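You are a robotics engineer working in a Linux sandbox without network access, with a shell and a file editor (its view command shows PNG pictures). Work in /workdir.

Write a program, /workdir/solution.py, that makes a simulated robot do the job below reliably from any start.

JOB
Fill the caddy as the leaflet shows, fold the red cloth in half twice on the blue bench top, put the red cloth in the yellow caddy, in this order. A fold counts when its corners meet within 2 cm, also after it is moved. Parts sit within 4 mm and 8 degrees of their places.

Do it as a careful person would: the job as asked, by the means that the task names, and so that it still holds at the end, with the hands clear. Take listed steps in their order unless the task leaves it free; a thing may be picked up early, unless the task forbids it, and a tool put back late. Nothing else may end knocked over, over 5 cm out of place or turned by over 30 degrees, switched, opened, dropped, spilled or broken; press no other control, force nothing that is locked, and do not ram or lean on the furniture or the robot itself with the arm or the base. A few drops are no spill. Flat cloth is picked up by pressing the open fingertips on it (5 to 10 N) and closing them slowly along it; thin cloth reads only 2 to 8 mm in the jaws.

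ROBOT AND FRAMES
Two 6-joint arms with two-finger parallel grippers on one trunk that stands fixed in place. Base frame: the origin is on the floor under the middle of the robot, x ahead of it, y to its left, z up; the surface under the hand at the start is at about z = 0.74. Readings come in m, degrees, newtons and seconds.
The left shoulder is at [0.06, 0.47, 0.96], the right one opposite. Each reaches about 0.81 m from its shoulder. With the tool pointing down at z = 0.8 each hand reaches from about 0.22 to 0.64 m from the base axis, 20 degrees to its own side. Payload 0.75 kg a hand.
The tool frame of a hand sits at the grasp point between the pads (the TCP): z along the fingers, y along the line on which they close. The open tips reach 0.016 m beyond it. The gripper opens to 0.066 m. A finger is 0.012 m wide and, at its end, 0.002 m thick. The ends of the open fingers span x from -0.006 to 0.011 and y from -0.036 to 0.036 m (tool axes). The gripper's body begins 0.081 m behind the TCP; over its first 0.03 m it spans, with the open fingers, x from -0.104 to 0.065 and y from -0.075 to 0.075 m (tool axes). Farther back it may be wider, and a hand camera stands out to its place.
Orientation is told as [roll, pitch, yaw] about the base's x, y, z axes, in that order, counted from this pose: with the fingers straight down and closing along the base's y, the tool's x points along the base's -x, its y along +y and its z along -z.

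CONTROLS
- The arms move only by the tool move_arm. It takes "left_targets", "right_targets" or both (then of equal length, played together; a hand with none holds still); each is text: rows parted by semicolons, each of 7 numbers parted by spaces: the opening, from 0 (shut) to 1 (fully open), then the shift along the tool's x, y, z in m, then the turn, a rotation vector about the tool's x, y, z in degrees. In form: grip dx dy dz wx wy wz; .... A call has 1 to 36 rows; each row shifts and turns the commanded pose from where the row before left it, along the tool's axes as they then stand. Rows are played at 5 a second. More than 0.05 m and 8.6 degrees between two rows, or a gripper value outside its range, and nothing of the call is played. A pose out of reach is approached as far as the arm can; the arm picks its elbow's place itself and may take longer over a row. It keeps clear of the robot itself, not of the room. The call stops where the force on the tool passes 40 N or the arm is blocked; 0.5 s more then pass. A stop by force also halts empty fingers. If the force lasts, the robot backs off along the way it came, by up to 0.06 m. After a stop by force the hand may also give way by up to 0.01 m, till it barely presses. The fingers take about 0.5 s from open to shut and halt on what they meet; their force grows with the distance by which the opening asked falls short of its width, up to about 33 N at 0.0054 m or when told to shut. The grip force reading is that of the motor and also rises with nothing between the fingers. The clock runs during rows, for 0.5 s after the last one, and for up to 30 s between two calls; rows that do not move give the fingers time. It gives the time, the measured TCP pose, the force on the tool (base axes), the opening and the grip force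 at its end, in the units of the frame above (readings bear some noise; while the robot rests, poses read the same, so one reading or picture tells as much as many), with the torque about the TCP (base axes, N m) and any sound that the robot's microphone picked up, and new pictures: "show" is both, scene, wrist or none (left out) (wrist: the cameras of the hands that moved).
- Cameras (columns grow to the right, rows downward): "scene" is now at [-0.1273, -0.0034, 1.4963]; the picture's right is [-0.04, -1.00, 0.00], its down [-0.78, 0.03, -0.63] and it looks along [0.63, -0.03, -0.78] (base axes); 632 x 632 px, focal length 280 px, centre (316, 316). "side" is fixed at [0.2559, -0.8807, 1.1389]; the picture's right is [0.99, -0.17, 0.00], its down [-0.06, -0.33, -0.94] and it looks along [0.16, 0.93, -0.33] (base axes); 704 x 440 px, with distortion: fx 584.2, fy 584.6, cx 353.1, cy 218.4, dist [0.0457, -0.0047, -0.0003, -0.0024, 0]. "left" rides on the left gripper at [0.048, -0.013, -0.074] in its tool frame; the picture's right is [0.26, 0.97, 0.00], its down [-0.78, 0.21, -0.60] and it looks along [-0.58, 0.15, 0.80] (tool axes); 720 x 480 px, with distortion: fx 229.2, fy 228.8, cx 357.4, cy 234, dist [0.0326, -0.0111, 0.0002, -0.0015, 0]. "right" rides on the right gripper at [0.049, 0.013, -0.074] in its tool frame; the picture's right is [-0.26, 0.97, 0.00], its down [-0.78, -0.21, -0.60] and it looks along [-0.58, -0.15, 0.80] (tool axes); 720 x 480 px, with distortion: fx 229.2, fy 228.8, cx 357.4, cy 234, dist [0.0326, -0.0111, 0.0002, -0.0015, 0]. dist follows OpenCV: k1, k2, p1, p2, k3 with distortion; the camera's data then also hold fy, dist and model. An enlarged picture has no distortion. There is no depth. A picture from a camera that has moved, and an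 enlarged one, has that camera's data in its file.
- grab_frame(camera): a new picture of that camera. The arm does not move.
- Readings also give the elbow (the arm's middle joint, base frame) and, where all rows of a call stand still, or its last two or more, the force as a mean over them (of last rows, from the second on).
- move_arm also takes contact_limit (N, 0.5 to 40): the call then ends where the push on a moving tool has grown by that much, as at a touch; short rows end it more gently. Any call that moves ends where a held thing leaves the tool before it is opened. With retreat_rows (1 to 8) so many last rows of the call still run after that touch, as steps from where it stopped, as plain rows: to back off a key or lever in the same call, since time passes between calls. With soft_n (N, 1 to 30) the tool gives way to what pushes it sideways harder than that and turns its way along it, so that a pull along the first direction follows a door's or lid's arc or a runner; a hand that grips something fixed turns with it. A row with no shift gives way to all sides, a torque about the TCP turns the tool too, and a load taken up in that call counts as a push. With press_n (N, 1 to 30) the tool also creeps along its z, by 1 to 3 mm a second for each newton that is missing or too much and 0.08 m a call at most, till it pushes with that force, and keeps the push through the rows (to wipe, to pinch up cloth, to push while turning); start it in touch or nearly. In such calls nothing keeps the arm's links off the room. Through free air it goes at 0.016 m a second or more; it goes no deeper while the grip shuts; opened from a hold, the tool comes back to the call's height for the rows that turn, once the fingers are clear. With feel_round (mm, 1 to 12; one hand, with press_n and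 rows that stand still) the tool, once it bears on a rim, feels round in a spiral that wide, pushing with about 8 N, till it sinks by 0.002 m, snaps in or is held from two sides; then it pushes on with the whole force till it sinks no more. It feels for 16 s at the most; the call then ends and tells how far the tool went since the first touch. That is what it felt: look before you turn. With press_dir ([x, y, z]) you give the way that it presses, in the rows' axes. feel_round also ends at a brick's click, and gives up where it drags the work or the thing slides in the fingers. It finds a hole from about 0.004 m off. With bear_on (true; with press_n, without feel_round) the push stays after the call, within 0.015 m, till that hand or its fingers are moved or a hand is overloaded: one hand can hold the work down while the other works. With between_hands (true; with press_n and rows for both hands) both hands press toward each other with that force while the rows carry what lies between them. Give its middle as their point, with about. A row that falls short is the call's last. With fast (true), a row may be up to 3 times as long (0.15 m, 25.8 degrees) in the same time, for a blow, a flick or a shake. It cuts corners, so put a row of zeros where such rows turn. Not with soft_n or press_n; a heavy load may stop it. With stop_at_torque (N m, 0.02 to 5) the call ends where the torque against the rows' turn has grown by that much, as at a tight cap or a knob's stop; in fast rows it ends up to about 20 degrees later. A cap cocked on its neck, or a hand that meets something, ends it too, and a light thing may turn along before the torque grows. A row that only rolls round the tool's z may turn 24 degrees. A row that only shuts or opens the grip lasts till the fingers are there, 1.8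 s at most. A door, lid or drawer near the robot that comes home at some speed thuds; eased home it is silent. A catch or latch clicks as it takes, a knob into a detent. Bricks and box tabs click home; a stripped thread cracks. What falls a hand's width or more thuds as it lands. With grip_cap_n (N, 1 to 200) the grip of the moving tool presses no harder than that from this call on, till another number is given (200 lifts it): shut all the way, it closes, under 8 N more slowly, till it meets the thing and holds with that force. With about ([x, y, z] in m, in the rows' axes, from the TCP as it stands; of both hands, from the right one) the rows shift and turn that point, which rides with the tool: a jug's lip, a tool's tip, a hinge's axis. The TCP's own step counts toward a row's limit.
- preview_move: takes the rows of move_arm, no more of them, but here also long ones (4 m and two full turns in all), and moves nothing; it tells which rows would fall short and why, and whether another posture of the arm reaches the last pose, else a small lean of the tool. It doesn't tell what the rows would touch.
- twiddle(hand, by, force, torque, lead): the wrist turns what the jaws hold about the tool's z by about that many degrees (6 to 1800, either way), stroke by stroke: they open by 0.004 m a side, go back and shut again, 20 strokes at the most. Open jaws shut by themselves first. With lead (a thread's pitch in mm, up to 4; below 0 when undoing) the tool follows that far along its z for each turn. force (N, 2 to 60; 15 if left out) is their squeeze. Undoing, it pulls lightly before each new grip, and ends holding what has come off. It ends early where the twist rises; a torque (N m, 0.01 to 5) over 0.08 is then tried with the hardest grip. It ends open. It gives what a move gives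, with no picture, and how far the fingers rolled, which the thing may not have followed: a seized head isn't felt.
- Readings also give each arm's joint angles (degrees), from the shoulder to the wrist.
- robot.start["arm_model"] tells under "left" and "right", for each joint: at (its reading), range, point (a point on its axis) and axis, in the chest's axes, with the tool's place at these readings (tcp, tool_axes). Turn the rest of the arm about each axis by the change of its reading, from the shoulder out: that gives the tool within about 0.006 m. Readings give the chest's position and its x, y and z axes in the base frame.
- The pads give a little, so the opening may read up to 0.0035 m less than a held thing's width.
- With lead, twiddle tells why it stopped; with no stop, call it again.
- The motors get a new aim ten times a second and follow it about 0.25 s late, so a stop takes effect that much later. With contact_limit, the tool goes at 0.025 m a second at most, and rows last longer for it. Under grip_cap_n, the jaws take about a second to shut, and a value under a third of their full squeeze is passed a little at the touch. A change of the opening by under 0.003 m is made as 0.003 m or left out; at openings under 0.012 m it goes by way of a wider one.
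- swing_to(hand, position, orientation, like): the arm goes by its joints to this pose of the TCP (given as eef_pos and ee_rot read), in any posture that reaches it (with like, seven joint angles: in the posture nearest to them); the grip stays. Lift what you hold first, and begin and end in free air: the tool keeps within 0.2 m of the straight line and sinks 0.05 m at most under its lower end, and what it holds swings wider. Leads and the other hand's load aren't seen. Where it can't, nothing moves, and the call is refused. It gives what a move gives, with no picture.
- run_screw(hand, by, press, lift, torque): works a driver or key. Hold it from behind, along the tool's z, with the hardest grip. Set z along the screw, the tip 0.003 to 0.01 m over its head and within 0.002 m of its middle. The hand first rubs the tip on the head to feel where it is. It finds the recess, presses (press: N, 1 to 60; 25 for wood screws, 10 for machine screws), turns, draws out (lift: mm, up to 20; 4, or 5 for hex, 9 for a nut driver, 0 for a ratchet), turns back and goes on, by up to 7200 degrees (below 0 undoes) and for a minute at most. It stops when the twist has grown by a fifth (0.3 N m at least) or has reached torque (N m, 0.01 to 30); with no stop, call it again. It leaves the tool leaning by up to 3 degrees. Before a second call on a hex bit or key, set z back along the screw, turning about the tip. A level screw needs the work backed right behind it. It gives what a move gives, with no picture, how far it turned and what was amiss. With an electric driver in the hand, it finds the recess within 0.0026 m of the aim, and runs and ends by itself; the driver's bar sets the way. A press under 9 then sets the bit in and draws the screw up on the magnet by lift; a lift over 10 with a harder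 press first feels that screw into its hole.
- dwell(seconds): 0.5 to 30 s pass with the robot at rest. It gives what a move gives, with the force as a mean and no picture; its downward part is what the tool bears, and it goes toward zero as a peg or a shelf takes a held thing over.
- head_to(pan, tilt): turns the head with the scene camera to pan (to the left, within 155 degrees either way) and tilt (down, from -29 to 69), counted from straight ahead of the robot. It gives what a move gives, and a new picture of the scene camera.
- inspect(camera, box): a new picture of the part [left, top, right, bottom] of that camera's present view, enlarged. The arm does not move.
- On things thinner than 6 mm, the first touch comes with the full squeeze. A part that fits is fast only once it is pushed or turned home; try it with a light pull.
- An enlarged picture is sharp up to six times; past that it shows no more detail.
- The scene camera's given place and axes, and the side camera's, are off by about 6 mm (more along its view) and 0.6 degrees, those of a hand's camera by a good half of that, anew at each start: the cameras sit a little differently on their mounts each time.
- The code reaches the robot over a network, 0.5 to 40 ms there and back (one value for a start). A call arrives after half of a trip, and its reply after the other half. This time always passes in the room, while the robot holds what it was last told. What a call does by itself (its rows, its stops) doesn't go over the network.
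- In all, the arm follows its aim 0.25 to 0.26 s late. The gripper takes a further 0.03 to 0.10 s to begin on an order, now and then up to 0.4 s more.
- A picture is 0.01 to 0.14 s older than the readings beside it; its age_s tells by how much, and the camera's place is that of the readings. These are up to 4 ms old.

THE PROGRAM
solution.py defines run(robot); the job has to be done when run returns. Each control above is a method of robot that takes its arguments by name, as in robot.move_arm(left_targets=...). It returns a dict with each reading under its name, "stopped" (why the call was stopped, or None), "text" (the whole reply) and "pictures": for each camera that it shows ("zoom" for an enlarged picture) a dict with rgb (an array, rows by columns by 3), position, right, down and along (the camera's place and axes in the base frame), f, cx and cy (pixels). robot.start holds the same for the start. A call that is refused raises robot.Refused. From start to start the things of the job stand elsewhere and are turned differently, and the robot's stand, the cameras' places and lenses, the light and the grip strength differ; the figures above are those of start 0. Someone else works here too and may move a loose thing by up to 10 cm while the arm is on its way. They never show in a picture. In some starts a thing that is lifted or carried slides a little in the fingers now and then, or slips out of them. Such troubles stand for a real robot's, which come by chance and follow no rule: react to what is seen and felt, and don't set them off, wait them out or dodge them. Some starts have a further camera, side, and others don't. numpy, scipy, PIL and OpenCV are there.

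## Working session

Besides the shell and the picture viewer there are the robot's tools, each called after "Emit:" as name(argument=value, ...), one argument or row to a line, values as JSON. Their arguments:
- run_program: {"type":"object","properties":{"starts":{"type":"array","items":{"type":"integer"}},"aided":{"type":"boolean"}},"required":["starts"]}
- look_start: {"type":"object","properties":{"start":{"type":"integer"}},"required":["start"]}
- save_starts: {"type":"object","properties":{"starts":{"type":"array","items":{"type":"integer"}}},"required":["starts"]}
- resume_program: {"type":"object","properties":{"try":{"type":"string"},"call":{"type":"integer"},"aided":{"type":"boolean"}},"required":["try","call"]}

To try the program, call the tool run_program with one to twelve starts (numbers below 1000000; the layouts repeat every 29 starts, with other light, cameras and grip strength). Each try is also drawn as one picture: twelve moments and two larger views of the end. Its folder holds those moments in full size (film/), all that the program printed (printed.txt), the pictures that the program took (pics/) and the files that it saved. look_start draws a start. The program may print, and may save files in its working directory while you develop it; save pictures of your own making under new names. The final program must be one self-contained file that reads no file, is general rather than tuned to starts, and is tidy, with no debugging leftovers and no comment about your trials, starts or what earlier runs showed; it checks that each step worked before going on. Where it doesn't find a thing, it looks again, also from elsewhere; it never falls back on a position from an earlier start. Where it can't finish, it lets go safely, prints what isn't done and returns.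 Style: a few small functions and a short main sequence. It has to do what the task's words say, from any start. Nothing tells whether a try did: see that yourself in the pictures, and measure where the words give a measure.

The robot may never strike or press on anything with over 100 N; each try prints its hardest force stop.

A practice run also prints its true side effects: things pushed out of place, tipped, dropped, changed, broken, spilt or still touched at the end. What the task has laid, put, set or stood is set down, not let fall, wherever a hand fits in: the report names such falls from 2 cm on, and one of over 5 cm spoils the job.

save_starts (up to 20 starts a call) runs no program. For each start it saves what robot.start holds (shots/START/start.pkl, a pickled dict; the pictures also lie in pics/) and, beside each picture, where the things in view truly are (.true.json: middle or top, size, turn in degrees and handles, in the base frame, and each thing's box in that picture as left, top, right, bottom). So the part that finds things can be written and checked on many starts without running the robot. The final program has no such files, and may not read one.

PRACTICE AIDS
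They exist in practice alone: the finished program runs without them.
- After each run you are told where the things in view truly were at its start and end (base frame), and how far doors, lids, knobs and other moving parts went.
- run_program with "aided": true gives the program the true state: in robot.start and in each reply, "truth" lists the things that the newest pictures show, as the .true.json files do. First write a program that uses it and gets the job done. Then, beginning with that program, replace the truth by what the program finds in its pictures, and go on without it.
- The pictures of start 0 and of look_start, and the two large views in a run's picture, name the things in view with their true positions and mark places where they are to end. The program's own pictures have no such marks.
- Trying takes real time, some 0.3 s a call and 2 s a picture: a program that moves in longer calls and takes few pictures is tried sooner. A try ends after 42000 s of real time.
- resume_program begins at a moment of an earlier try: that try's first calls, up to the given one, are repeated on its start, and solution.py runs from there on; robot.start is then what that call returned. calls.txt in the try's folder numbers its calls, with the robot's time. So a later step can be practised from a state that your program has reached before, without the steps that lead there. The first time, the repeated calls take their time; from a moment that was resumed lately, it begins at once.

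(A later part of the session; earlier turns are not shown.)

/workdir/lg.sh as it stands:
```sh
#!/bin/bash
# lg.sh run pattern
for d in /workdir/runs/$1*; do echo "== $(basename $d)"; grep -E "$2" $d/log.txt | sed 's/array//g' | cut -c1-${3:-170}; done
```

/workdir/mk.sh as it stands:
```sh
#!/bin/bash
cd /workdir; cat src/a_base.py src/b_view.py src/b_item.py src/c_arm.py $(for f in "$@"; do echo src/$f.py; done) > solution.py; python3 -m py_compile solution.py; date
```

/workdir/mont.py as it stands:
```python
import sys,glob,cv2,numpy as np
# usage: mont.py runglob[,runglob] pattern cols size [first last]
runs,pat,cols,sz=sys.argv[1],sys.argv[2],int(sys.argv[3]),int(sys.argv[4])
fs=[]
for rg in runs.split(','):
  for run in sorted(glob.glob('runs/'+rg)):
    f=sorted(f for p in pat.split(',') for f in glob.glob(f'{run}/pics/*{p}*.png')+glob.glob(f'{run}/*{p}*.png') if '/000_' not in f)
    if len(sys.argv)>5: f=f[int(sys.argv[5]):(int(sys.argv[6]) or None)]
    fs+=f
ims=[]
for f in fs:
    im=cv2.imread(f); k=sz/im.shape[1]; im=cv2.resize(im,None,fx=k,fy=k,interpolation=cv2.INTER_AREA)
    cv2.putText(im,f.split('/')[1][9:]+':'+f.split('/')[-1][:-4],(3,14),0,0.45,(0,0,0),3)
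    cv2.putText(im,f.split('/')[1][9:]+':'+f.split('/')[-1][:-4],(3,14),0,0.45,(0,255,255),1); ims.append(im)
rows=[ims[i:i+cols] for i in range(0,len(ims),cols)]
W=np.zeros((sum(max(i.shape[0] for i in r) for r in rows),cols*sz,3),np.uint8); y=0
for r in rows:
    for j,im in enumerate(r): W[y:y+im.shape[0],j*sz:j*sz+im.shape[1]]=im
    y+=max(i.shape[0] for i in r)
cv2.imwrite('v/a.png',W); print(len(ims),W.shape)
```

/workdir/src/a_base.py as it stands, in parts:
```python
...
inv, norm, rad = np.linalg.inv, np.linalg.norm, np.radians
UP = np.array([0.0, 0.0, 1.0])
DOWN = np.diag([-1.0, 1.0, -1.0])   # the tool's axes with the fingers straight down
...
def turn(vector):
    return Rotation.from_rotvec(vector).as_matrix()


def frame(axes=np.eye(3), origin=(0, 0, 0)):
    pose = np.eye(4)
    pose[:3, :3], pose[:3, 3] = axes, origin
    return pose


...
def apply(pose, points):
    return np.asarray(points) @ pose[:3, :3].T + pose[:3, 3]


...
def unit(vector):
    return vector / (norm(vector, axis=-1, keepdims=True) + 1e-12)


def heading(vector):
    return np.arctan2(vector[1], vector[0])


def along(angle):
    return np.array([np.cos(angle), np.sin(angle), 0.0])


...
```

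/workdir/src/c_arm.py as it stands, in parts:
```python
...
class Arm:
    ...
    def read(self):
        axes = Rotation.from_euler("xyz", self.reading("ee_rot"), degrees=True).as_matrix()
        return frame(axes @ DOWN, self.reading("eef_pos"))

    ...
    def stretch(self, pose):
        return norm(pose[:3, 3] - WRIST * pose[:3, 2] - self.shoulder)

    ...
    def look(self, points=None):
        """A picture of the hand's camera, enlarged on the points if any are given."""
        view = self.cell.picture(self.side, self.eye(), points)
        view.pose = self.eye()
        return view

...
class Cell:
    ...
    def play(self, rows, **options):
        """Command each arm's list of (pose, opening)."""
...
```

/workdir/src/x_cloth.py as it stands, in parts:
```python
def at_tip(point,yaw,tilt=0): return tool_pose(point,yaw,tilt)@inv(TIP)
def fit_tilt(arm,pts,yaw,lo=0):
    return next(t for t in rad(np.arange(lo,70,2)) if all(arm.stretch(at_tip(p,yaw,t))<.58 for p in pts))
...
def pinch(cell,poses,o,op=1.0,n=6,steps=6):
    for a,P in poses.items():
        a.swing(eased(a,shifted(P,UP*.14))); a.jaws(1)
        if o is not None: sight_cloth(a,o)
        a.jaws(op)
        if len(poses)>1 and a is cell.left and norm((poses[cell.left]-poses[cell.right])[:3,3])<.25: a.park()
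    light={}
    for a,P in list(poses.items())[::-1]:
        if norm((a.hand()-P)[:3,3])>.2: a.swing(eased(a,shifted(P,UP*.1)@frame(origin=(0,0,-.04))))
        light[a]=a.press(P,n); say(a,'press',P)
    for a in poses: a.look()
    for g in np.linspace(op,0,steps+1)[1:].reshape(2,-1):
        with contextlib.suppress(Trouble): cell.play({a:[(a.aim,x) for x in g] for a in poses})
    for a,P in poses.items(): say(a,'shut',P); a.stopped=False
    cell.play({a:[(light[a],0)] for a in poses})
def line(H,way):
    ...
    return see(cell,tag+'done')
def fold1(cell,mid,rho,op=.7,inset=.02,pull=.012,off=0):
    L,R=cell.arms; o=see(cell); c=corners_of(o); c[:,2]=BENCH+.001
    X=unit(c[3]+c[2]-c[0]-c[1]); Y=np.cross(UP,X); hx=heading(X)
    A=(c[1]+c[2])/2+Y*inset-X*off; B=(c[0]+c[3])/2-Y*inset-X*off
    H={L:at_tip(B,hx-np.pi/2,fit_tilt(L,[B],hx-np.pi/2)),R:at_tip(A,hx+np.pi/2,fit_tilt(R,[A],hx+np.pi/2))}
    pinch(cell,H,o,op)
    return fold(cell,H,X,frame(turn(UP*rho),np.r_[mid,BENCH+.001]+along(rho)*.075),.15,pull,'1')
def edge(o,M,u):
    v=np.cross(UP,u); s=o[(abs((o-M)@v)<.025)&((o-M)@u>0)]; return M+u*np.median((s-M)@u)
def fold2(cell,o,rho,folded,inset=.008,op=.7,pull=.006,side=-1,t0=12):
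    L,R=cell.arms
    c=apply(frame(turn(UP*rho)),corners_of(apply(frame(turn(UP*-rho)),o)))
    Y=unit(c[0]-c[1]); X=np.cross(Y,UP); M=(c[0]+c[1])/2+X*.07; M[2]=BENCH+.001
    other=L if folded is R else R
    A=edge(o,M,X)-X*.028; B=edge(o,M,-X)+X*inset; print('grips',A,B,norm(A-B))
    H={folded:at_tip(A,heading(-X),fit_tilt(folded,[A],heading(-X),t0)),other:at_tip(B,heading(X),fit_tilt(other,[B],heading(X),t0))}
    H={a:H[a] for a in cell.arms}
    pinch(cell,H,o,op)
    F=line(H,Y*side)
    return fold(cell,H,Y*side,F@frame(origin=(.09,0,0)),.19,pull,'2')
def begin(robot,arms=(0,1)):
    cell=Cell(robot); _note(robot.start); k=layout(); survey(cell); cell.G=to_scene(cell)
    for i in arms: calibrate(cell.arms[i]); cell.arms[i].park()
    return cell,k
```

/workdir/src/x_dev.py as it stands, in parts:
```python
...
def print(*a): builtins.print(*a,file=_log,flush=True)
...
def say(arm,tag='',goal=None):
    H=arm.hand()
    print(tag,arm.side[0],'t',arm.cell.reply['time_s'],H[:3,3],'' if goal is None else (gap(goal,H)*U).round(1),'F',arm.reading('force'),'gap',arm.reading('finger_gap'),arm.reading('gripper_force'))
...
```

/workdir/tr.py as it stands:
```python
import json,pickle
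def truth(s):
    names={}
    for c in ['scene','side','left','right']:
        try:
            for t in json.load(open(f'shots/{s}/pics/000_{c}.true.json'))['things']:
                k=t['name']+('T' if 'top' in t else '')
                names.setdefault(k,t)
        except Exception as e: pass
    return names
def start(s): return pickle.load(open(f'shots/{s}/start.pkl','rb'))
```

```bash
cd /workdir && cat > t17.py <<'E'
from lib import *
SH={'L':np.array([.06,.47,.96]),'R':np.array([.06,-.47,.96])}; ST=float(sys.argv[1]) if len(sys.argv)>1 else .592
BOX=np.array([[x,y,z] for x,y in [(-.104,0),(.065,0),(.065,.03),(.065,-.03),(.03,.075),(.03,-.075),(-.03,.075),(-.03,-.075)] for z in (-.097,-.127)])
def ax(yaw,tilt,roll=0): return turn(UP*yaw)@turn([roll,0,0])@turn([0,-tilt,0])@DOWN
def ease(a,P,R):   # P (n,3): angle (deg) by which the tool must lean, and the leaned axes' body points
    d=P-SH[a]; D=norm(d,axis=1); need=np.arccos(np.clip((D*D+.216**2-ST**2)/(2*D*.216),-1,1)); has=np.arccos(unit(d)@R[:,2])
    e=np.maximum(has-need,0); S=turn(unit(np.cross(R[:,2],d))*e[:,None])
    return np.where(D>ST+.215,999,np.degrees(e)),P[:,None]+np.einsum('nij,kj->nki',S,BOX@R.T)
def inside(P,C,lo,hi):
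    q=apply(inv(C),P); return ((q[...,:2]>lo)&(q[...,:2]<hi)).all(-1)
for s in range(29):
    T=truth(s); c=T['yellow caddy']; by=T['blue bench topT']['top']; front=by[0]-.35
    C=frame(turn(UP*rad(c['yaw'])),c['centre']); p=T.get('pen stand',dict(centre=[.6,by[1]-.09,0],yaw=-90)); S=frame(turn(UP*rad(p['yaw'])),p['centre'])
    M=np.array(list(itertools.product(np.arange(.3,.5,.01),np.arange(-.1,.35,.01),[.741])))
    def bad(B): return (((B[...,0]<.175)&(B[...,2]<.86))|(B[...,2]<.755)|(B[...,0]>.66)|(inside(B,C,[.06,-.14],[.145,.14])&(B[...,2]<.885))).any(1)
    res=[]
    for rho in range(-90,91,15):
        X,Y=along(rad(rho)),along(rad(rho+90))
        pts=M[:,None]+np.array([X*x+Y*y for x in (-.08,0,.08) for y in np.linspace(-.195,.195,14)])
        blocked=(inside(pts,C,[-.145,-.14],[.145,.14])|inside(pts,S,[-.06,-.037],[.06,.037])|(pts[...,0]>.61)|(pts[...,0]<front-.02)).any(1)
        cost=np.zeros(len(M)); parts=[]
        for a,sg in (('L',1),('R',-1)):
            for x,z,roll in ((.075,0.01,15),(-.095,.16,0)):
                best=np.full(len(M),999.)
                for t in (-15,0,12,25):
                    R=turn(UP*rad(rho))@turn([0,rad(roll),0])@ax(-sg*np.pi/2,rad(t))
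                    e,B=ease(a,M+X*x+Y*sg*.178+UP*z,R); best=np.minimum(best,e+abs(t-12)*.4+999*bad(B))
                parts.append(best)
        two=np.full(len(M),999.); who=np.zeros((len(M),5))
        for f,o in ('LR','RL'):
            for dy,t,do,to in itertools.product((-40,-20,0,20,40),(0,12,24,36),(-15,0,15),(5,15,25,36)):
                Rf,Ro=ax(rad(rho+180+dy),rad(t)),ax(rad(rho+do),rad(to)); Pf,Po=X*.052,X*-.072
                if ((Pf+BOX@Rf.T)@X).min()-((Po+BOX@Ro.T)@X).max()<.02: continue
                e1,B1=ease(f,M+Pf,Rf); e2,B2=ease(o,M+Po,Ro)
                k=999*((e1>0)|(e2>0)|bad(B1)|bad(B2))+abs(dy)*.4+abs(do)*.8+max(t-24,0)*.5+max(to-25,0)*.5
                who[k<two]=(f=='R',dy,t,do,to); two=np.minimum(two,k)
        parts=np.array(parts+[two]).T; cost=norm(parts,axis=1)+999*blocked; i=cost.argmin(); res.append((cost[i],rho,M[i,:2],parts[i].round(),who[i]))
    print(s,' '.join('%3d'%min(r[0],99) for r in res),*min(res,key=lambda r:r[0])[1:])
E
time python3 t17.py
```

```text
0  53  33  27  25  99  99  99  24  36  99  99  99  99 15 [0.36 0.16] [ 0.  0. 17.  0. 18.] [ 0.  0. 36. 15. 25.]
1  55  33  27  27  99  99   8   6  25  99  99  99  99 15 [0.35 0.08] [0. 0. 2. 0. 6.] [ 0.  0. 36.  0. 15.]
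2  46  33  27  22  19  99  18   9  30  59  99  99  99 15 [0.35 0.11] [0. 0. 7. 0. 6.] [ 0.  0. 36.  0. 15.]
3  51  33  27  22  24  99  99  33  36  99  99  99  99 -45 [0.39 0.11] [16.  0.  0.  0. 16.] [  1. -40.  24.   0.  25.]
4  99  99  99  99  99  99  99  99  99  99  99  99  99 0 [0.4 0.3] [  0.   0.  33.   5. 999.] [0. 0. 0. 0. 0.]
5  46  33  27  22  14  99  99  28  36  99  99  99  99 -30 [0.36 0.06] [ 1.  0.  5.  0. 14.] [  1. -20.  36.   0.  15.]
6  99  99  99  99  21   7   5   7  21  99  99  99  99 0 [0.38 0.1 ] [0. 0. 0. 0. 6.] [ 0.  0. 24.  0. 36.]
7  46  33  27  22  14  16   5   6  12  29  41  44  68 0 [0.38 0.1 ] [0. 0. 0. 0. 6.] [ 0.  0. 24.  0. 36.]
8  99  99  99  99  99  27   5  12  39  99  99  99  99 0 [0.38 0.1 ] [0. 0. 0. 0. 6.] [ 0.  0. 24.  0. 36.]
9  46  33  27  22  16  19   5   6  12  41  65  99  99 0 [0.38 0.1 ] [0. 0. 0. 0. 6.] [ 0.  0. 24.  0. 36.]
10  53  33  27  25  99  99  99  24  36  99  99  99  99 15 [0.36 0.16] [ 0.  0. 17.  0. 18.] [ 0.  0. 36. 15. 25.]
11  51  33  27  22  19  99  18  10  25  99  99  99  99 15 [0.35 0.12] [0. 0. 9. 0. 6.] [ 0.  0. 36.  0. 15.]
12  46  33  27  22  12  14   5   6  12  22  31  35  46 0 [0.38 0.1 ] [0. 0. 0. 0. 6.] [ 0.  0. 24.  0. 36.]
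13  99  99  99  99  99  99  99  99  99  99  99  99  99 -15 [0.37 0.21] [  0.   0.   0.   0. 999.] [0. 0. 0. 0. 0.]
14  46  33  27  22  14  20   5   6  19  45  52  99  99 0 [0.38 0.1 ] [0. 0. 0. 0. 6.] [ 0.  0. 24.  0. 36.]
15  46  33  27  22  13   8   5   6  12  43  57  99  99 0 [0.38 0.1 ] [0. 0. 0. 0. 6.] [ 0.  0. 24.  0. 36.]
16  46  33  27  22  12   7   5   6  13  39  59  99  99 0 [0.38 0.1 ] [0. 0. 0. 0. 6.] [ 0.  0. 24.  0. 36.]
17  59  33  27  25  99  99  99  24  36  99  99  99  99 15 [0.36 0.16] [ 0.  0. 17.  0. 18.] [ 0.  0. 36. 15. 25.]
18  64  37  27  22  99  99  99  46  45  99  99  99  99 -45 [0.39 0.11] [16.  0.  0.  0. 16.] [  1. -40.  24.   0.  25.]
19  46  33  27  22  16  19   5   6  13  45  50  99  99 0 [0.38 0.1 ] [0. 0. 0. 0. 6.] [ 0.  0. 24.  0. 36.]
20  46  33  27  22  99  99  33  16  27  49  59  99  99 15 [0.37 0.14] [ 0.  0. 15.  0.  6.] [ 0.  0. 36.  0. 25.]
21  46  33  27  22  14  16   5   6  12  25  31  36  48 0 [0.38 0.1 ] [0. 0. 0. 0. 6.] [ 0.  0. 24.  0. 36.]
22  46  33  27  22  19  27   8   6  15  36  46  53  99 15 [0.35 0.07] [0. 0. 0. 0. 6.] [ 0.  0. 36.  0. 15.]
23  46  33  27  22  12  13   5   6  12  45  99  99  99 0 [0.38 0.1 ] [0. 0. 0. 0. 6.] [ 0.  0. 24.  0. 36.]
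24  51  33  27  99  99  99  99  34  38  99  99  99  99 -60 [0.4  0.14] [23.  0.  0.  4. 14.] [  1. -20.  36.   0.  15.]
25  49  33  27  25  99  99  99  24  36  62  99  99  99 15 [0.36 0.16] [ 0.  0. 17.  0. 18.] [ 0.  0. 36. 15. 25.]
26  49  33  27  22  99  99  31  10  32  62  99  99  99 15 [0.35 0.12] [0. 0. 9. 0. 6.] [ 0.  0. 36.  0. 15.]
27  59  33  27  99  99  99  26  16  34  99  99  99  99 15 [0.39 0.11] [ 0.  0. 15.  0.  6.] [ 0.  0. 24.  0. 36.]
28  46  33  27  22  13  19   5   6  12  31  50  99  71 0 [0.38 0.1 ] [0. 0. 0. 0. 6.] [ 0.  0. 24.  0. 36.]
real	3m5.116s
user	3m5.079s
sys	0m0.208s
```

```bash
cd /workdir && python3 - <<'E'
s=open('src/x_cloth.py').read()
s=s.replace("""    for g in np.linspace(op,0,steps+1)[1:].reshape(2,-1):
        with contextlib.suppress(Trouble): cell.play({a:[(a.aim,x) for x in g] for a in poses})
    for a,P in poses.items(): say(a,'shut',P); a.stopped=False
""","""    pushed={a:a.aim for a in poses}
    for g in (np.r_[np.linspace(op,0,steps+1)[1:],0,0],[0,0,0]):
        with contextlib.suppress(Trouble):
            cell.play({a:[(pushed[a],x) for x in g] for a in poses}); break
    for a,P in poses.items(): say(a,'shut',P); a.stopped=False; a.look()
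""")
s=s.replace("op=.7,inset=.02,pull=.012,off=0","op=.7,inset=.013,pull=.008,off=0")
s=s.replace("A=(c[1]+c[2])/2+Y*inset-X*off; B=(c[0]+c[3])/2-Y*inset-X*off","A=(c[1]+c[2])/2; B=(c[0]+c[3])/2; Y=unit(B-A); M=(A+B)/2-X*off; A=edge(o,M,-Y)+Y*inset; B=edge(o,M,Y)-Y*inset")
s=s.replace("fit_tilt(L,[B],hx-np.pi/2)","fit_tilt(L,[B],hx-np.pi/2,10)").replace("fit_tilt(R,[A],hx+np.pi/2)","fit_tilt(R,[A],hx+np.pi/2,10)")
s=s.replace("def fold2(cell,o,rho,folded,inset=.008,op=.7,pull=.006,side=-1,t0=12):","def fold2(cell,o,rho,folded,dy,tf,to,inset=.008,op=.7,pull=.004,side=-1,shift=.0):")
s=s.replace("at_tip(A,heading(-X),fit_tilt(folded,[A],heading(-X),t0)),other:at_tip(B,heading(X),fit_tilt(other,[B],heading(X),t0))}","at_tip(A,heading(-X)+rad(dy),rad(tf)),other:at_tip(B,heading(X),rad(to))}; print('stretch',[a.stretch(P) for a,P in H.items()])")
s=s.replace("edge(o,M,X)-X*.028","edge(o,M,X)-X*.02").replace("origin=(.09,0,0)","origin=(.09+shift,0,0)")
open('src/x_cloth.py','w').write(s)
E
cat > src/e13.py <<'E'
@guarded
def run(robot):
    cell,k=begin(robot); L,R=cell.arms
    mid,rho,folded,dy,tf,to,side={21:((.38,.08),0,L,0,15,33,-1),12:((.39,.05),-45,R,-40,22,20,-1),6:((.44,.04),-60,R,-20,25,15,-1),7:((.43,.09),-85,R,0,18,15,-1)}[k]
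    o=fold1(cell,mid,rad(rho))
    o=fold2(cell,o,rad(rho),folded,dy,tf,to,side=side,shift=-.04)
    pickle.dump(dict(errors=[(a.errors,a.doubt,a.aim,a.leaning) for a in cell.arms],caddy=cell.caddy,G=cell.G,se=cell.scene_error),open('state.pkl','wb'))
E
./mk.sh x_dev x_cloth e13
```

```text
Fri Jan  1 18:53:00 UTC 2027
```

Emit:
run_program(
  starts=[12,21,6,7],
  aided=true,
)

```text
start 12: the program ran to its end; ended at 130 s after 97 calls; force stops 0; side effects: none; picture: runs/022_start12/film.png
truly, at the start (base frame, m): red capped bottle middle [0.269, -0.446, 0.782], turned -63.0 degrees; green capped bottle middle [0.274, -0.356, 0.782], turned -107.0 degrees; blue capped bottle middle [0.263, -0.554, 0.782], turned -49.0 degrees; purple capped bottle middle [0.42, -0.227, 0.782], turned 9.0 degrees; small spirit bottle middle [0.35, -0.222, 0.785], turned 122.0 degrees; thermometer case middle [0.643, -0.229, 0.807], turned -94.0 degrees; black labelling marker middle [0.646, -0.181, 0.807], turned -94.0 degrees; red cloth middle [0.415, 0.072, 0.741], its own corners [[0.259, 0.269, 0.741], [0.263, -0.113, 0.742], [0.562, -0.119, 0.741], [0.558, 0.263, 0.741]], 100% lying open; blue bench top top [0.56, -0.095, 0.74], turned -90.0 degrees; yellow caddy top [0.467, -0.477, 0.745], turned 75.0 degrees; yellow caddy middle [0.474, -0.45, 0.757], turned 75.0 degrees; leaflet middle [0.682, 0.089, 0.873], turned -89.0 degrees; pen stand middle [0.645, -0.205, 0.755], turned -94.0 degrees
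truly, at the end (base frame, m): red capped bottle middle [0.269, -0.446, 0.782], turned -63.0 degrees; green capped bottle middle [0.274, -0.356, 0.782], turned -107.0 degrees; blue capped bottle middle [0.263, -0.554, 0.782], turned -49.0 degrees; purple capped bottle middle [0.42, -0.227, 0.782], turned 9.0 degrees; small spirit bottle middle [0.35, -0.222, 0.785], turned 121.0 degrees; thermometer case middle [0.643, -0.229, 0.807], turned -94.0 degrees; black labelling marker middle [0.646, -0.181, 0.807], turned -94.0 degrees; red cloth middle [0.481, 0.024, 0.754], its own corners [[0.557, 0.077, 0.751], [0.56, 0.055, 0.741], [0.51, 0.063, 0.741], [0.545, 0.105, 0.741]], 27% lying open; blue bench top top [0.56, -0.095, 0.74], turned -90.0 degrees; yellow caddy top [0.467, -0.477, 0.745], turned 75.0 degrees; yellow caddy middle [0.474, -0.45, 0.757], turned 75.0 degrees

start 21: the program ran to its end; ended at 108 s after 85 calls; force stops 0; side effects: none; picture: runs/022_start21/film.png
truly, at the start (base frame, m): red capped bottle middle [0.276, -0.443, 0.782], turned 178.0 degrees; green capped bottle middle [0.284, -0.244, 0.782], turned 101.0 degrees; blue capped bottle middle [0.326, -0.587, 0.782], turned 141.0 degrees; purple capped bottle middle [0.334, -0.172, 0.782], turned 89.0 degrees; small spirit bottle middle [0.439, -0.173, 0.785], turned -179.0 degrees; thermometer case middle [0.614, -0.236, 0.807], turned -87.0 degrees; black labelling marker middle [0.612, -0.188, 0.807], turned -87.0 degrees; red cloth middle [0.377, 0.079, 0.741], its own corners [[0.209, 0.266, 0.741], [0.237, -0.115, 0.742], [0.536, -0.102, 0.741], [0.508, 0.278, 0.741]], 100% lying open; blue bench top top [0.56, -0.045, 0.74], turned -90.0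 degrees; yellow caddy top [0.447, -0.434, 0.745], turned 91.0 degrees; yellow caddy middle [0.447, -0.406, 0.757], turned 91.0 degrees; pen stand middle [0.613, -0.212, 0.755], turned -87.0 degrees
truly, at the end (base frame, m): red capped bottle middle [0.276, -0.443, 0.782], turned 178.0 degrees; green capped bottle middle [0.284, -0.244, 0.782], turned 101.0 degrees; blue capped bottle middle [0.326, -0.587, 0.782], turned 141.0 degrees; purple capped bottle middle [0.334, -0.172, 0.782], turned 89.0 degrees; small spirit bottle middle [0.439, -0.173, 0.785], turned -179.0 degrees; thermometer case middle [0.614, -0.236, 0.807], turned -87.0 degrees; black labelling marker middle [0.612, -0.188, 0.807], turned -87.0 degrees; red cloth middle [0.407, 0.087, 0.743], its own corners [[0.338, 0.285, 0.741], [0.355, -0.096, 0.743], [0.368, -0.113, 0.741], [0.335, 0.265, 0.741]], 52% lying open; blue bench top top [0.56, -0.045, 0.74], turned -90.0 degrees; yellow caddy top [0.447, -0.434, 0.745], turned 91.0 degrees; yellow caddy middle [0.447, -0.406, 0.757], turned 91.0 degrees

start 6: the program ran to its end; ended at 100 s after 78 calls; force stops 1, the hardest at 48 N; side effects: tap cloth is still touched; picture: runs/022_start6/film.png
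truly, at the start (base frame, m): red capped bottle middle [0.347, -0.332, 0.782], turned 48.0 degrees; green capped bottle middle [0.399, -0.254, 0.782], turned -22.0 degrees; blue capped bottle middle [0.354, -0.482, 0.782], turned -89.0 degrees; purple capped bottle middle [0.318, -0.593, 0.782], turned -29.0 degrees; small spirit bottle middle [0.311, -0.209, 0.785], turned -120.0 degrees; thermometer case middle [0.661, -0.174, 0.807], turned -106.0 degrees; black labelling marker middle [0.674, -0.128, 0.807], turned -106.0 degrees; red cloth middle [0.455, 0.02, 0.741], its own corners [[0.285, 0.205, 0.741], [0.318, -0.176, 0.742], [0.616, -0.159, 0.741], [0.583, 0.221, 0.741]], 100% lying open; blue bench top top [0.61, -0.095, 0.74], turned -90.0 degrees; yellow caddy top [0.574, -0.518, 0.745], turned 119.0 degrees; yellow caddy middle [0.56, -0.494, 0.757], turned 119.0 degrees; pen stand middle [0.667, -0.151, 0.755], turned -106.0 degrees
truly, at the end (base frame, m): red capped bottle middle [0.347, -0.332, 0.782], turned 48.0 degrees; green capped bottle middle [0.399, -0.254, 0.782], turned -22.0 degrees; blue capped bottle middle [0.354, -0.482, 0.782], turned -89.0 degrees; purple capped bottle middle [0.318, -0.593, 0.782], turned -29.0 degrees; small spirit bottle middle [0.311, -0.209, 0.785], turned -120.0 degrees; thermometer case middle [0.661, -0.174, 0.807], turned -106.0 degrees; black labelling marker middle [0.674, -0.128, 0.807], turned -106.0 degrees; red cloth middle [0.456, 0.011, 0.742], its own corners [[0.602, 0.168, 0.741], [0.268, -0.008, 0.743], [0.257, -0.033, 0.741], [0.575, 0.159, 0.741]], 54% lying open; blue bench top top [0.61, -0.095, 0.74], turned -90.0 degrees; yellow caddy top [0.574, -0.518, 0.745], turned 119.0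 degrees; pen stand middle [0.667, -0.151, 0.755], turned -106.0 degrees; leaflet middle [0.856, 0.007, 0.873], turned -91.0 degrees; yellow caddy middle [0.56, -0.494, 0.757], turned 119.0 degrees

start 7: the program ran to its end; ended at 100 s after 74 calls; force stops 1, the hardest at 44 N; side effects: tap cloth is still touched; picture: runs/022_start7/film.png
truly, at the start (base frame, m): red capped bottle middle [0.364, -0.163, 0.782], turned 6.0 degrees; green capped bottle middle [0.26, -0.416, 0.782], turned 12.0 degrees; blue capped bottle middle [0.33, -0.567, 0.782], turned -50.0 degrees; purple capped bottle middle [0.254, -0.259, 0.782], turned 51.0 degrees; small spirit bottle middle [0.254, -0.187, 0.785], turned 55.0 degrees; thermometer case middle [0.611, -0.166, 0.807], turned -107.0 degrees; black labelling marker middle [0.625, -0.12, 0.807], turned -107.0 degrees; red cloth middle [0.384, 0.06, 0.741], its own corners [[0.226, 0.256, 0.741], [0.234, -0.127, 0.742], [0.533, -0.13, 0.741], [0.525, 0.252, 0.741]], 100% lying open; blue bench top top [0.56, -0.045, 0.74], turned -90.0 degrees; yellow caddy top [0.455, -0.322, 0.745], turned -90.0 degrees; yellow caddy middle [0.455, -0.35, 0.757], turned -90.0 degrees; pen stand middle [0.618, -0.143, 0.755], turned -107.0 degrees
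truly, at the end (base frame, m): red capped bottle middle [0.381, -0.172, 0.782], turned -13.0 degrees; green capped bottle middle [0.26, -0.416, 0.782], turned 12.0 degrees; blue capped bottle middle [0.33, -0.567, 0.782], turned -50.0 degrees; purple capped bottle middle [0.254, -0.259, 0.782], turned 51.0 degrees; small spirit bottle middle [0.254, -0.187, 0.785], turned 55.0 degrees; thermometer case middle [0.611, -0.166, 0.807], turned -107.0 degrees; black labelling marker middle [0.625, -0.12, 0.807], turned -107.0 degrees; red cloth middle [0.437, 0.046, 0.742], its own corners [[0.63, 0.138, 0.741], [0.251, 0.129, 0.742], [0.251, 0.089, 0.741], [0.623, 0.087, 0.741]], 56% lying open; blue bench top top [0.56, -0.045, 0.74], turned -90.0 degrees; yellow caddy top [0.455, -0.322, 0.745], turned -90.0 degrees; pen stand middle [0.618, -0.143, 0.755], turned -107.0 degrees; leaflet middle [0.754, 0.155, 0.873], turned -92.0 degrees; yellow caddy middle [0.455, -0.35, 0.757], turned -90.0 degrees
```

```bash
cd /workdir && ./lg.sh 022 'cloth|^\[|^0|grips|STOP|Trouble|Refused|shut|Error|stretch|TEXT' 230; python3 mont.py '022*' zoom 5 360 8 0
```

```text
== 022_start12
 cloth [[267, 272, 1], [271, -110, 2], [570, -117, 1], [566, 265, 1]] 0.743 1.0
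shut l t 60.0 [0.414 0.25  0.757] [-1.3 -0.5  0.2  0.2 -0.4 -0.4] F [3.1, -2.0, 17.4] gap 0.0074 4.5
shut r t 60.0 [ 0.417 -0.109  0.757] [-2.1 -2.8  0.1 -0.4 -0.3  0.5] F [2.8, 4.8, 14.1] gap 0.0063 5.6
1up cloth [[469, 256, 43], [189, -3, 42], [184, -17, 48], [464, 241, 40]] 0.93 0.11
[0.0022, 0.0022]
1done cloth [[489, 235, 3], [222, -36, 3], [219, -49, 1], [485, 221, 1]] 0.758 0.55
grips [0.446 0.012 0.741] [0.356 0.096 0.741] 0.12321708279477192
stretch [np.float64(0.5651660717294258), np.float64(0.4068513759605599)]
shut l t 110.0 [0.358 0.097 0.757] [ 4.4 -1.1  0.6 -0.4 -0.   0.1] F [-0.7, 1.7, 14.4] gap 0.0 6.4
shut r t 110.0 [0.447 0.007 0.758] [ 0.4 -1.3  0.8 -0.4 -0.7  0.5] F [-2.5, -0.3, 19.2] gap 0.0063 4.4
2up cloth [[559, 168, 23], [548, 129, 1], [514, 79, 1], [552, 197, 1]] 0.965 0.16
[0.0, 0.0019]
2done cloth [[565, 79, 11], [568, 57, 1], [518, 65, 1], [553, 107, 1]] 0.779 0.27
== 022_start21
 cloth [[213, 262, 1], [242, -119, 2], [541, -105, 1], [512, 275, 1]] 0.743 1.0
shut l t 47.9 [0.365 0.25  0.758] [-2.3  0.3  0.3 -0.3 -0.1 -0.7] F [-2.8, -2.4, 21.6] gap 0.007 5.2
shut r t 47.9 [ 0.39  -0.107  0.757] [-0.  -1.6 -0.3 -0.1 -0.2  0.2] F [0.0, 1.0, 15.6] gap 0.0026 25.0
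1up cloth [[265, 277, 42], [275, -105, 39], [278, -123, 42], [279, 258, 25]] 0.927 0.14
[0.0013, 0.0022]
1done cloth [[331, 281, 1], [326, -102, 3], [337, -119, 1], [330, 262, 1]] 0.764 0.52
grips [0.451 0.082 0.741] [0.323 0.08  0.741] 0.1275827224511779
stretch [np.float64(0.589167907180901), np.float64(0.5692388746161519)]
STOP 88.5 stopped in row 4 (left hand): the held thing left the tool; the commanded pose is now the measured one
shut l t 89.7 [0.455 0.08  0.758] [ 3.  -2.3  0.5  0.1 -0.9 -0.3] F [9.9, -9.4, 8.0] gap 0.0 25.7
shut r t 89.7 [0.314 0.077 0.755] [-2.6 -2.9 -0.7  0.1  1.9 -0.9] F [-2.8, -12.9, 12.4] gap 0.0 23.7
2up cloth [[342, 281, 1], [360, -100, 3], [373, -117, 1], [339, 261, 1]] 0.759 0.52
[0.0, 0.0]
2done cloth [[342, 281, 1], [360, -100, 3], [373, -117, 1], [339, 261, 1]] 0.759 0.52
== 022_start6
 cloth [[284, 208, 1], [323, -172, 2], [621, -150, 1], [581, 229, 1]] 0.743 1.0
shut l t 58.0 [0.437 0.199 0.758] [ 3.2 -1.3  0.4  0.  -0.6 -0.7] F [-6.2, 0.7, 9.5] gap 0.007 3.2
shut r t 58.0 [ 0.472 -0.148  0.757] [ 0.5  3.9 -0.4  0.2 -0.1  0.3] F [-1.7, 0.2, 11.4] gap 0.0025 18.3
1up cloth [[559, 229, 39], [231, 34, 54], [219, 18, 67], [548, 202, 38]] 0.93 0.11
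[0.002, 0.0025]
TEXT 69.0 left hand out of reach, approached as far as the arm can: row 17 (row 17: joint 2 at its end (1 is at the shoulder); short by 0.009 m and 2.0 degrees)
1done cloth [[598, 182, 1], [264, -1, 3], [253, -27, 1], [571, 172, 1]] 0.758 0.54
grips [ 0.481 -0.016  0.741] [0.42  0.087 0.741] 0.11994223232217792
stretch [np.float64(0.5709925766294663), np.float64(0.4736928533532792)]
STOP 100.0 stopped in row 1 (left hand): the force on the tool passed its limit at 48 N (the readings are from after the stop) (hand on the other arm); the commanded pose is now the measured one
    raise Trouble(reply["stopped"])
<run_path>.Trouble: stopped in row 1 (left hand): the force on the tool passed its limit at 48 N (the readings are from after the stop) (hand on the other arm); the commanded pose is now the measured one
== 022_start7
 cloth [[240, 250, 1], [247, -133, 2], [546, -137, 1], [539, 245, 1]] 0.743 1.0
shut l t 52.3 [0.395 0.231 0.757] [ 4.4 -0.9  0.1  0.1 -0.2  0.2] F [-3.0, 0.4, 11.1] gap 0.0065 2.6
shut r t 52.3 [ 0.394 -0.127  0.757] [-2.2 -0.8 -0.1  0.2 -0.1  0.5] F [-2.2, -0.8, 17.1] gap 0.002 22.6
1up cloth [[628, 207, 35], [248, 168, 45], [246, 162, 53], [625, 201, 67]] 0.933 0.14
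[0.002, 0.0024]
1done cloth [[645, 132, 1], [262, 125, 2], [262, 85, 1], [636, 80, 1]] 0.758 0.56
grips [ 0.454 -0.009  0.741] [0.453 0.119 0.741] 0.12819122734666166
stretch [np.float64(0.5599559744426681), np.float64(0.4924369808078943)]
STOP 100.1 stopped in row 1 (left hand): the force on the tool passed its limit at 44 N (the readings are from after the stop) (hand on the other arm); the commanded pose is now the measured one
    raise Trouble(reply["stopped"])
<run_path>.Trouble: stopped in row 1 (left hand): the force on the tool passed its limit at 44 N (the readings are from after the stop) (hand on the other arm); the commanded pose is now the measured one
12 (1080, 1800, 3)
```

View /workdir/v/a.png

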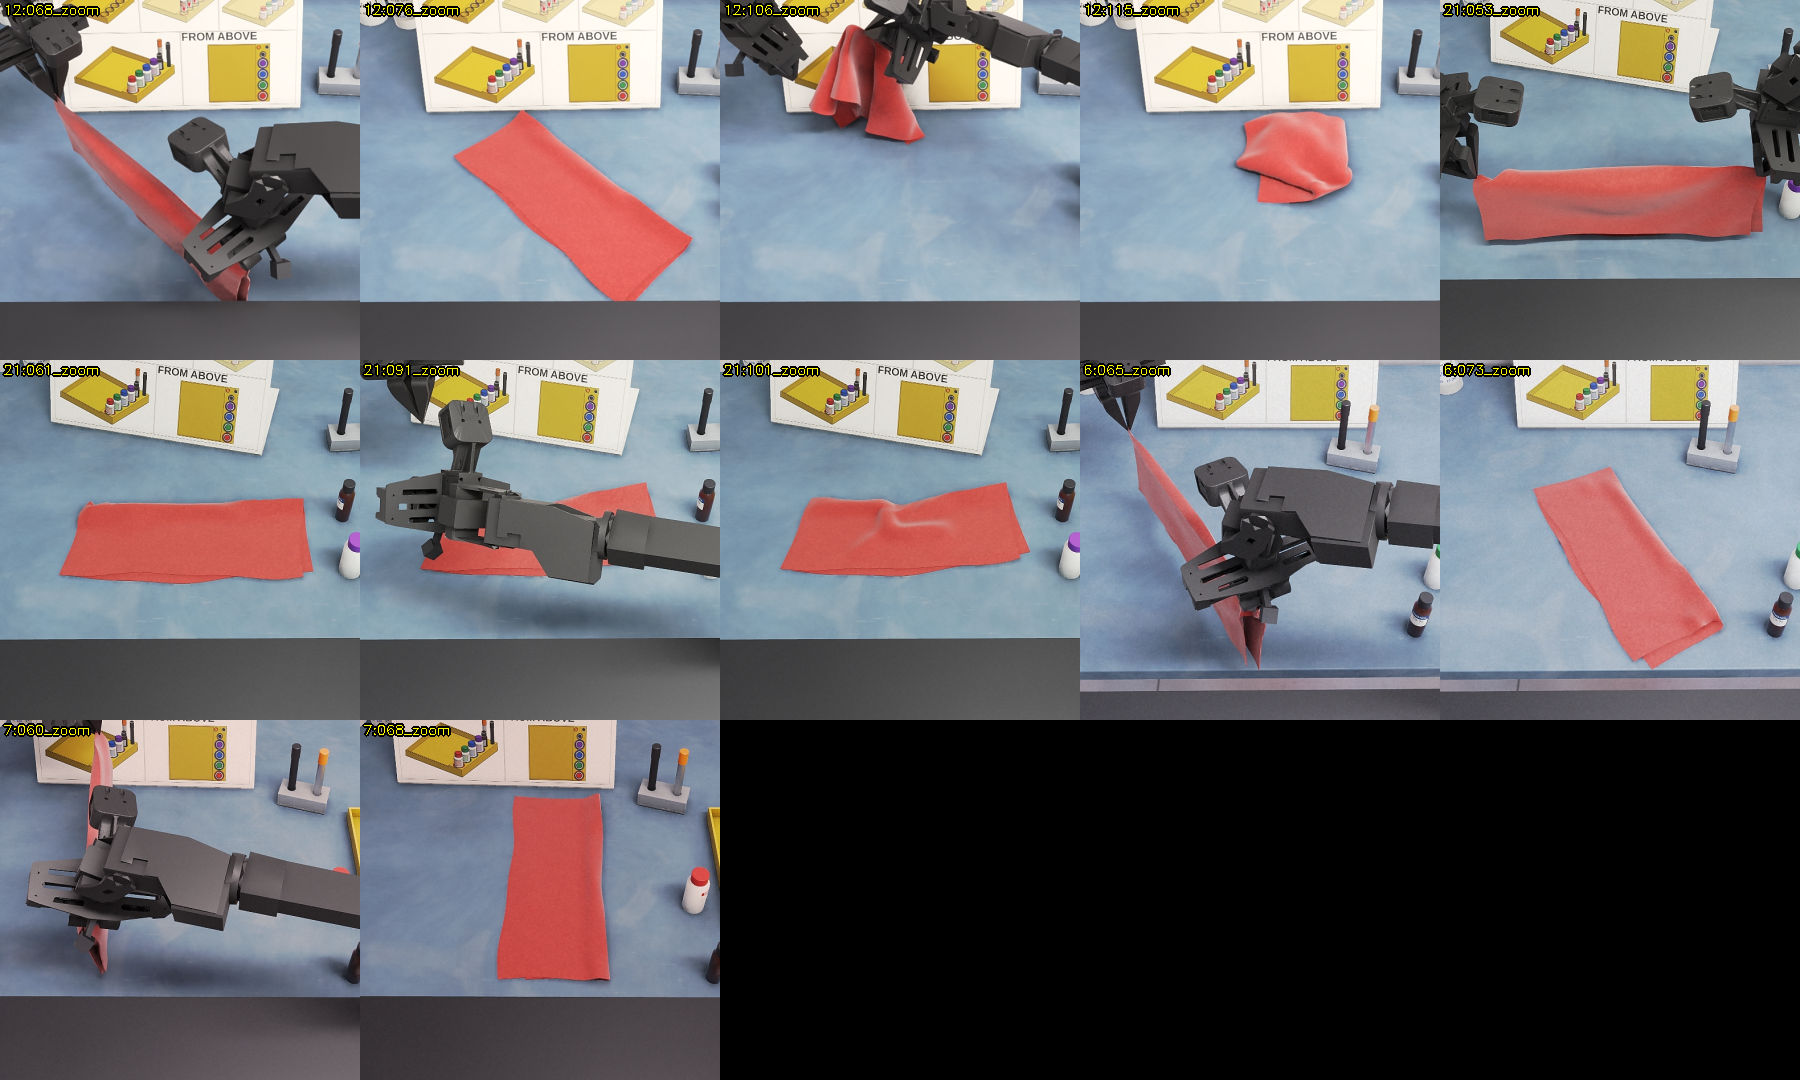

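```bash
cd /workdir; which gcc cc clang g++ tcc rustc 2>/dev/null; python3 - <<'E'
import cv2,glob,numpy as np
rows=[]
for s,side in ((7,'left'),(21,'left'),(21,'right'),(12,'left'),(12,'right')):
    fs=sorted(glob.glob(f'runs/022_start{s}/pics/*{side}.png'))[3:]
    fs=[fs[i] for i in (0,1,3,4,5) if i<len(fs)]
    r=[]
    for f in fs:
        im=cv2.resize(cv2.imread(f)[60:330,180:540],(360,270)); cv2.putText(im,f[14:-4].replace('/pics/',' '),(3,14),0,.5,(0,255,255),1); r.append(im)
    while len(r)<5: r.append(np.zeros_like(r[0]))
    rows.append(np.hstack(r))
cv2.imwrite('v/a.png',np.vstack(rows))
E
```

```text
(no output)
```

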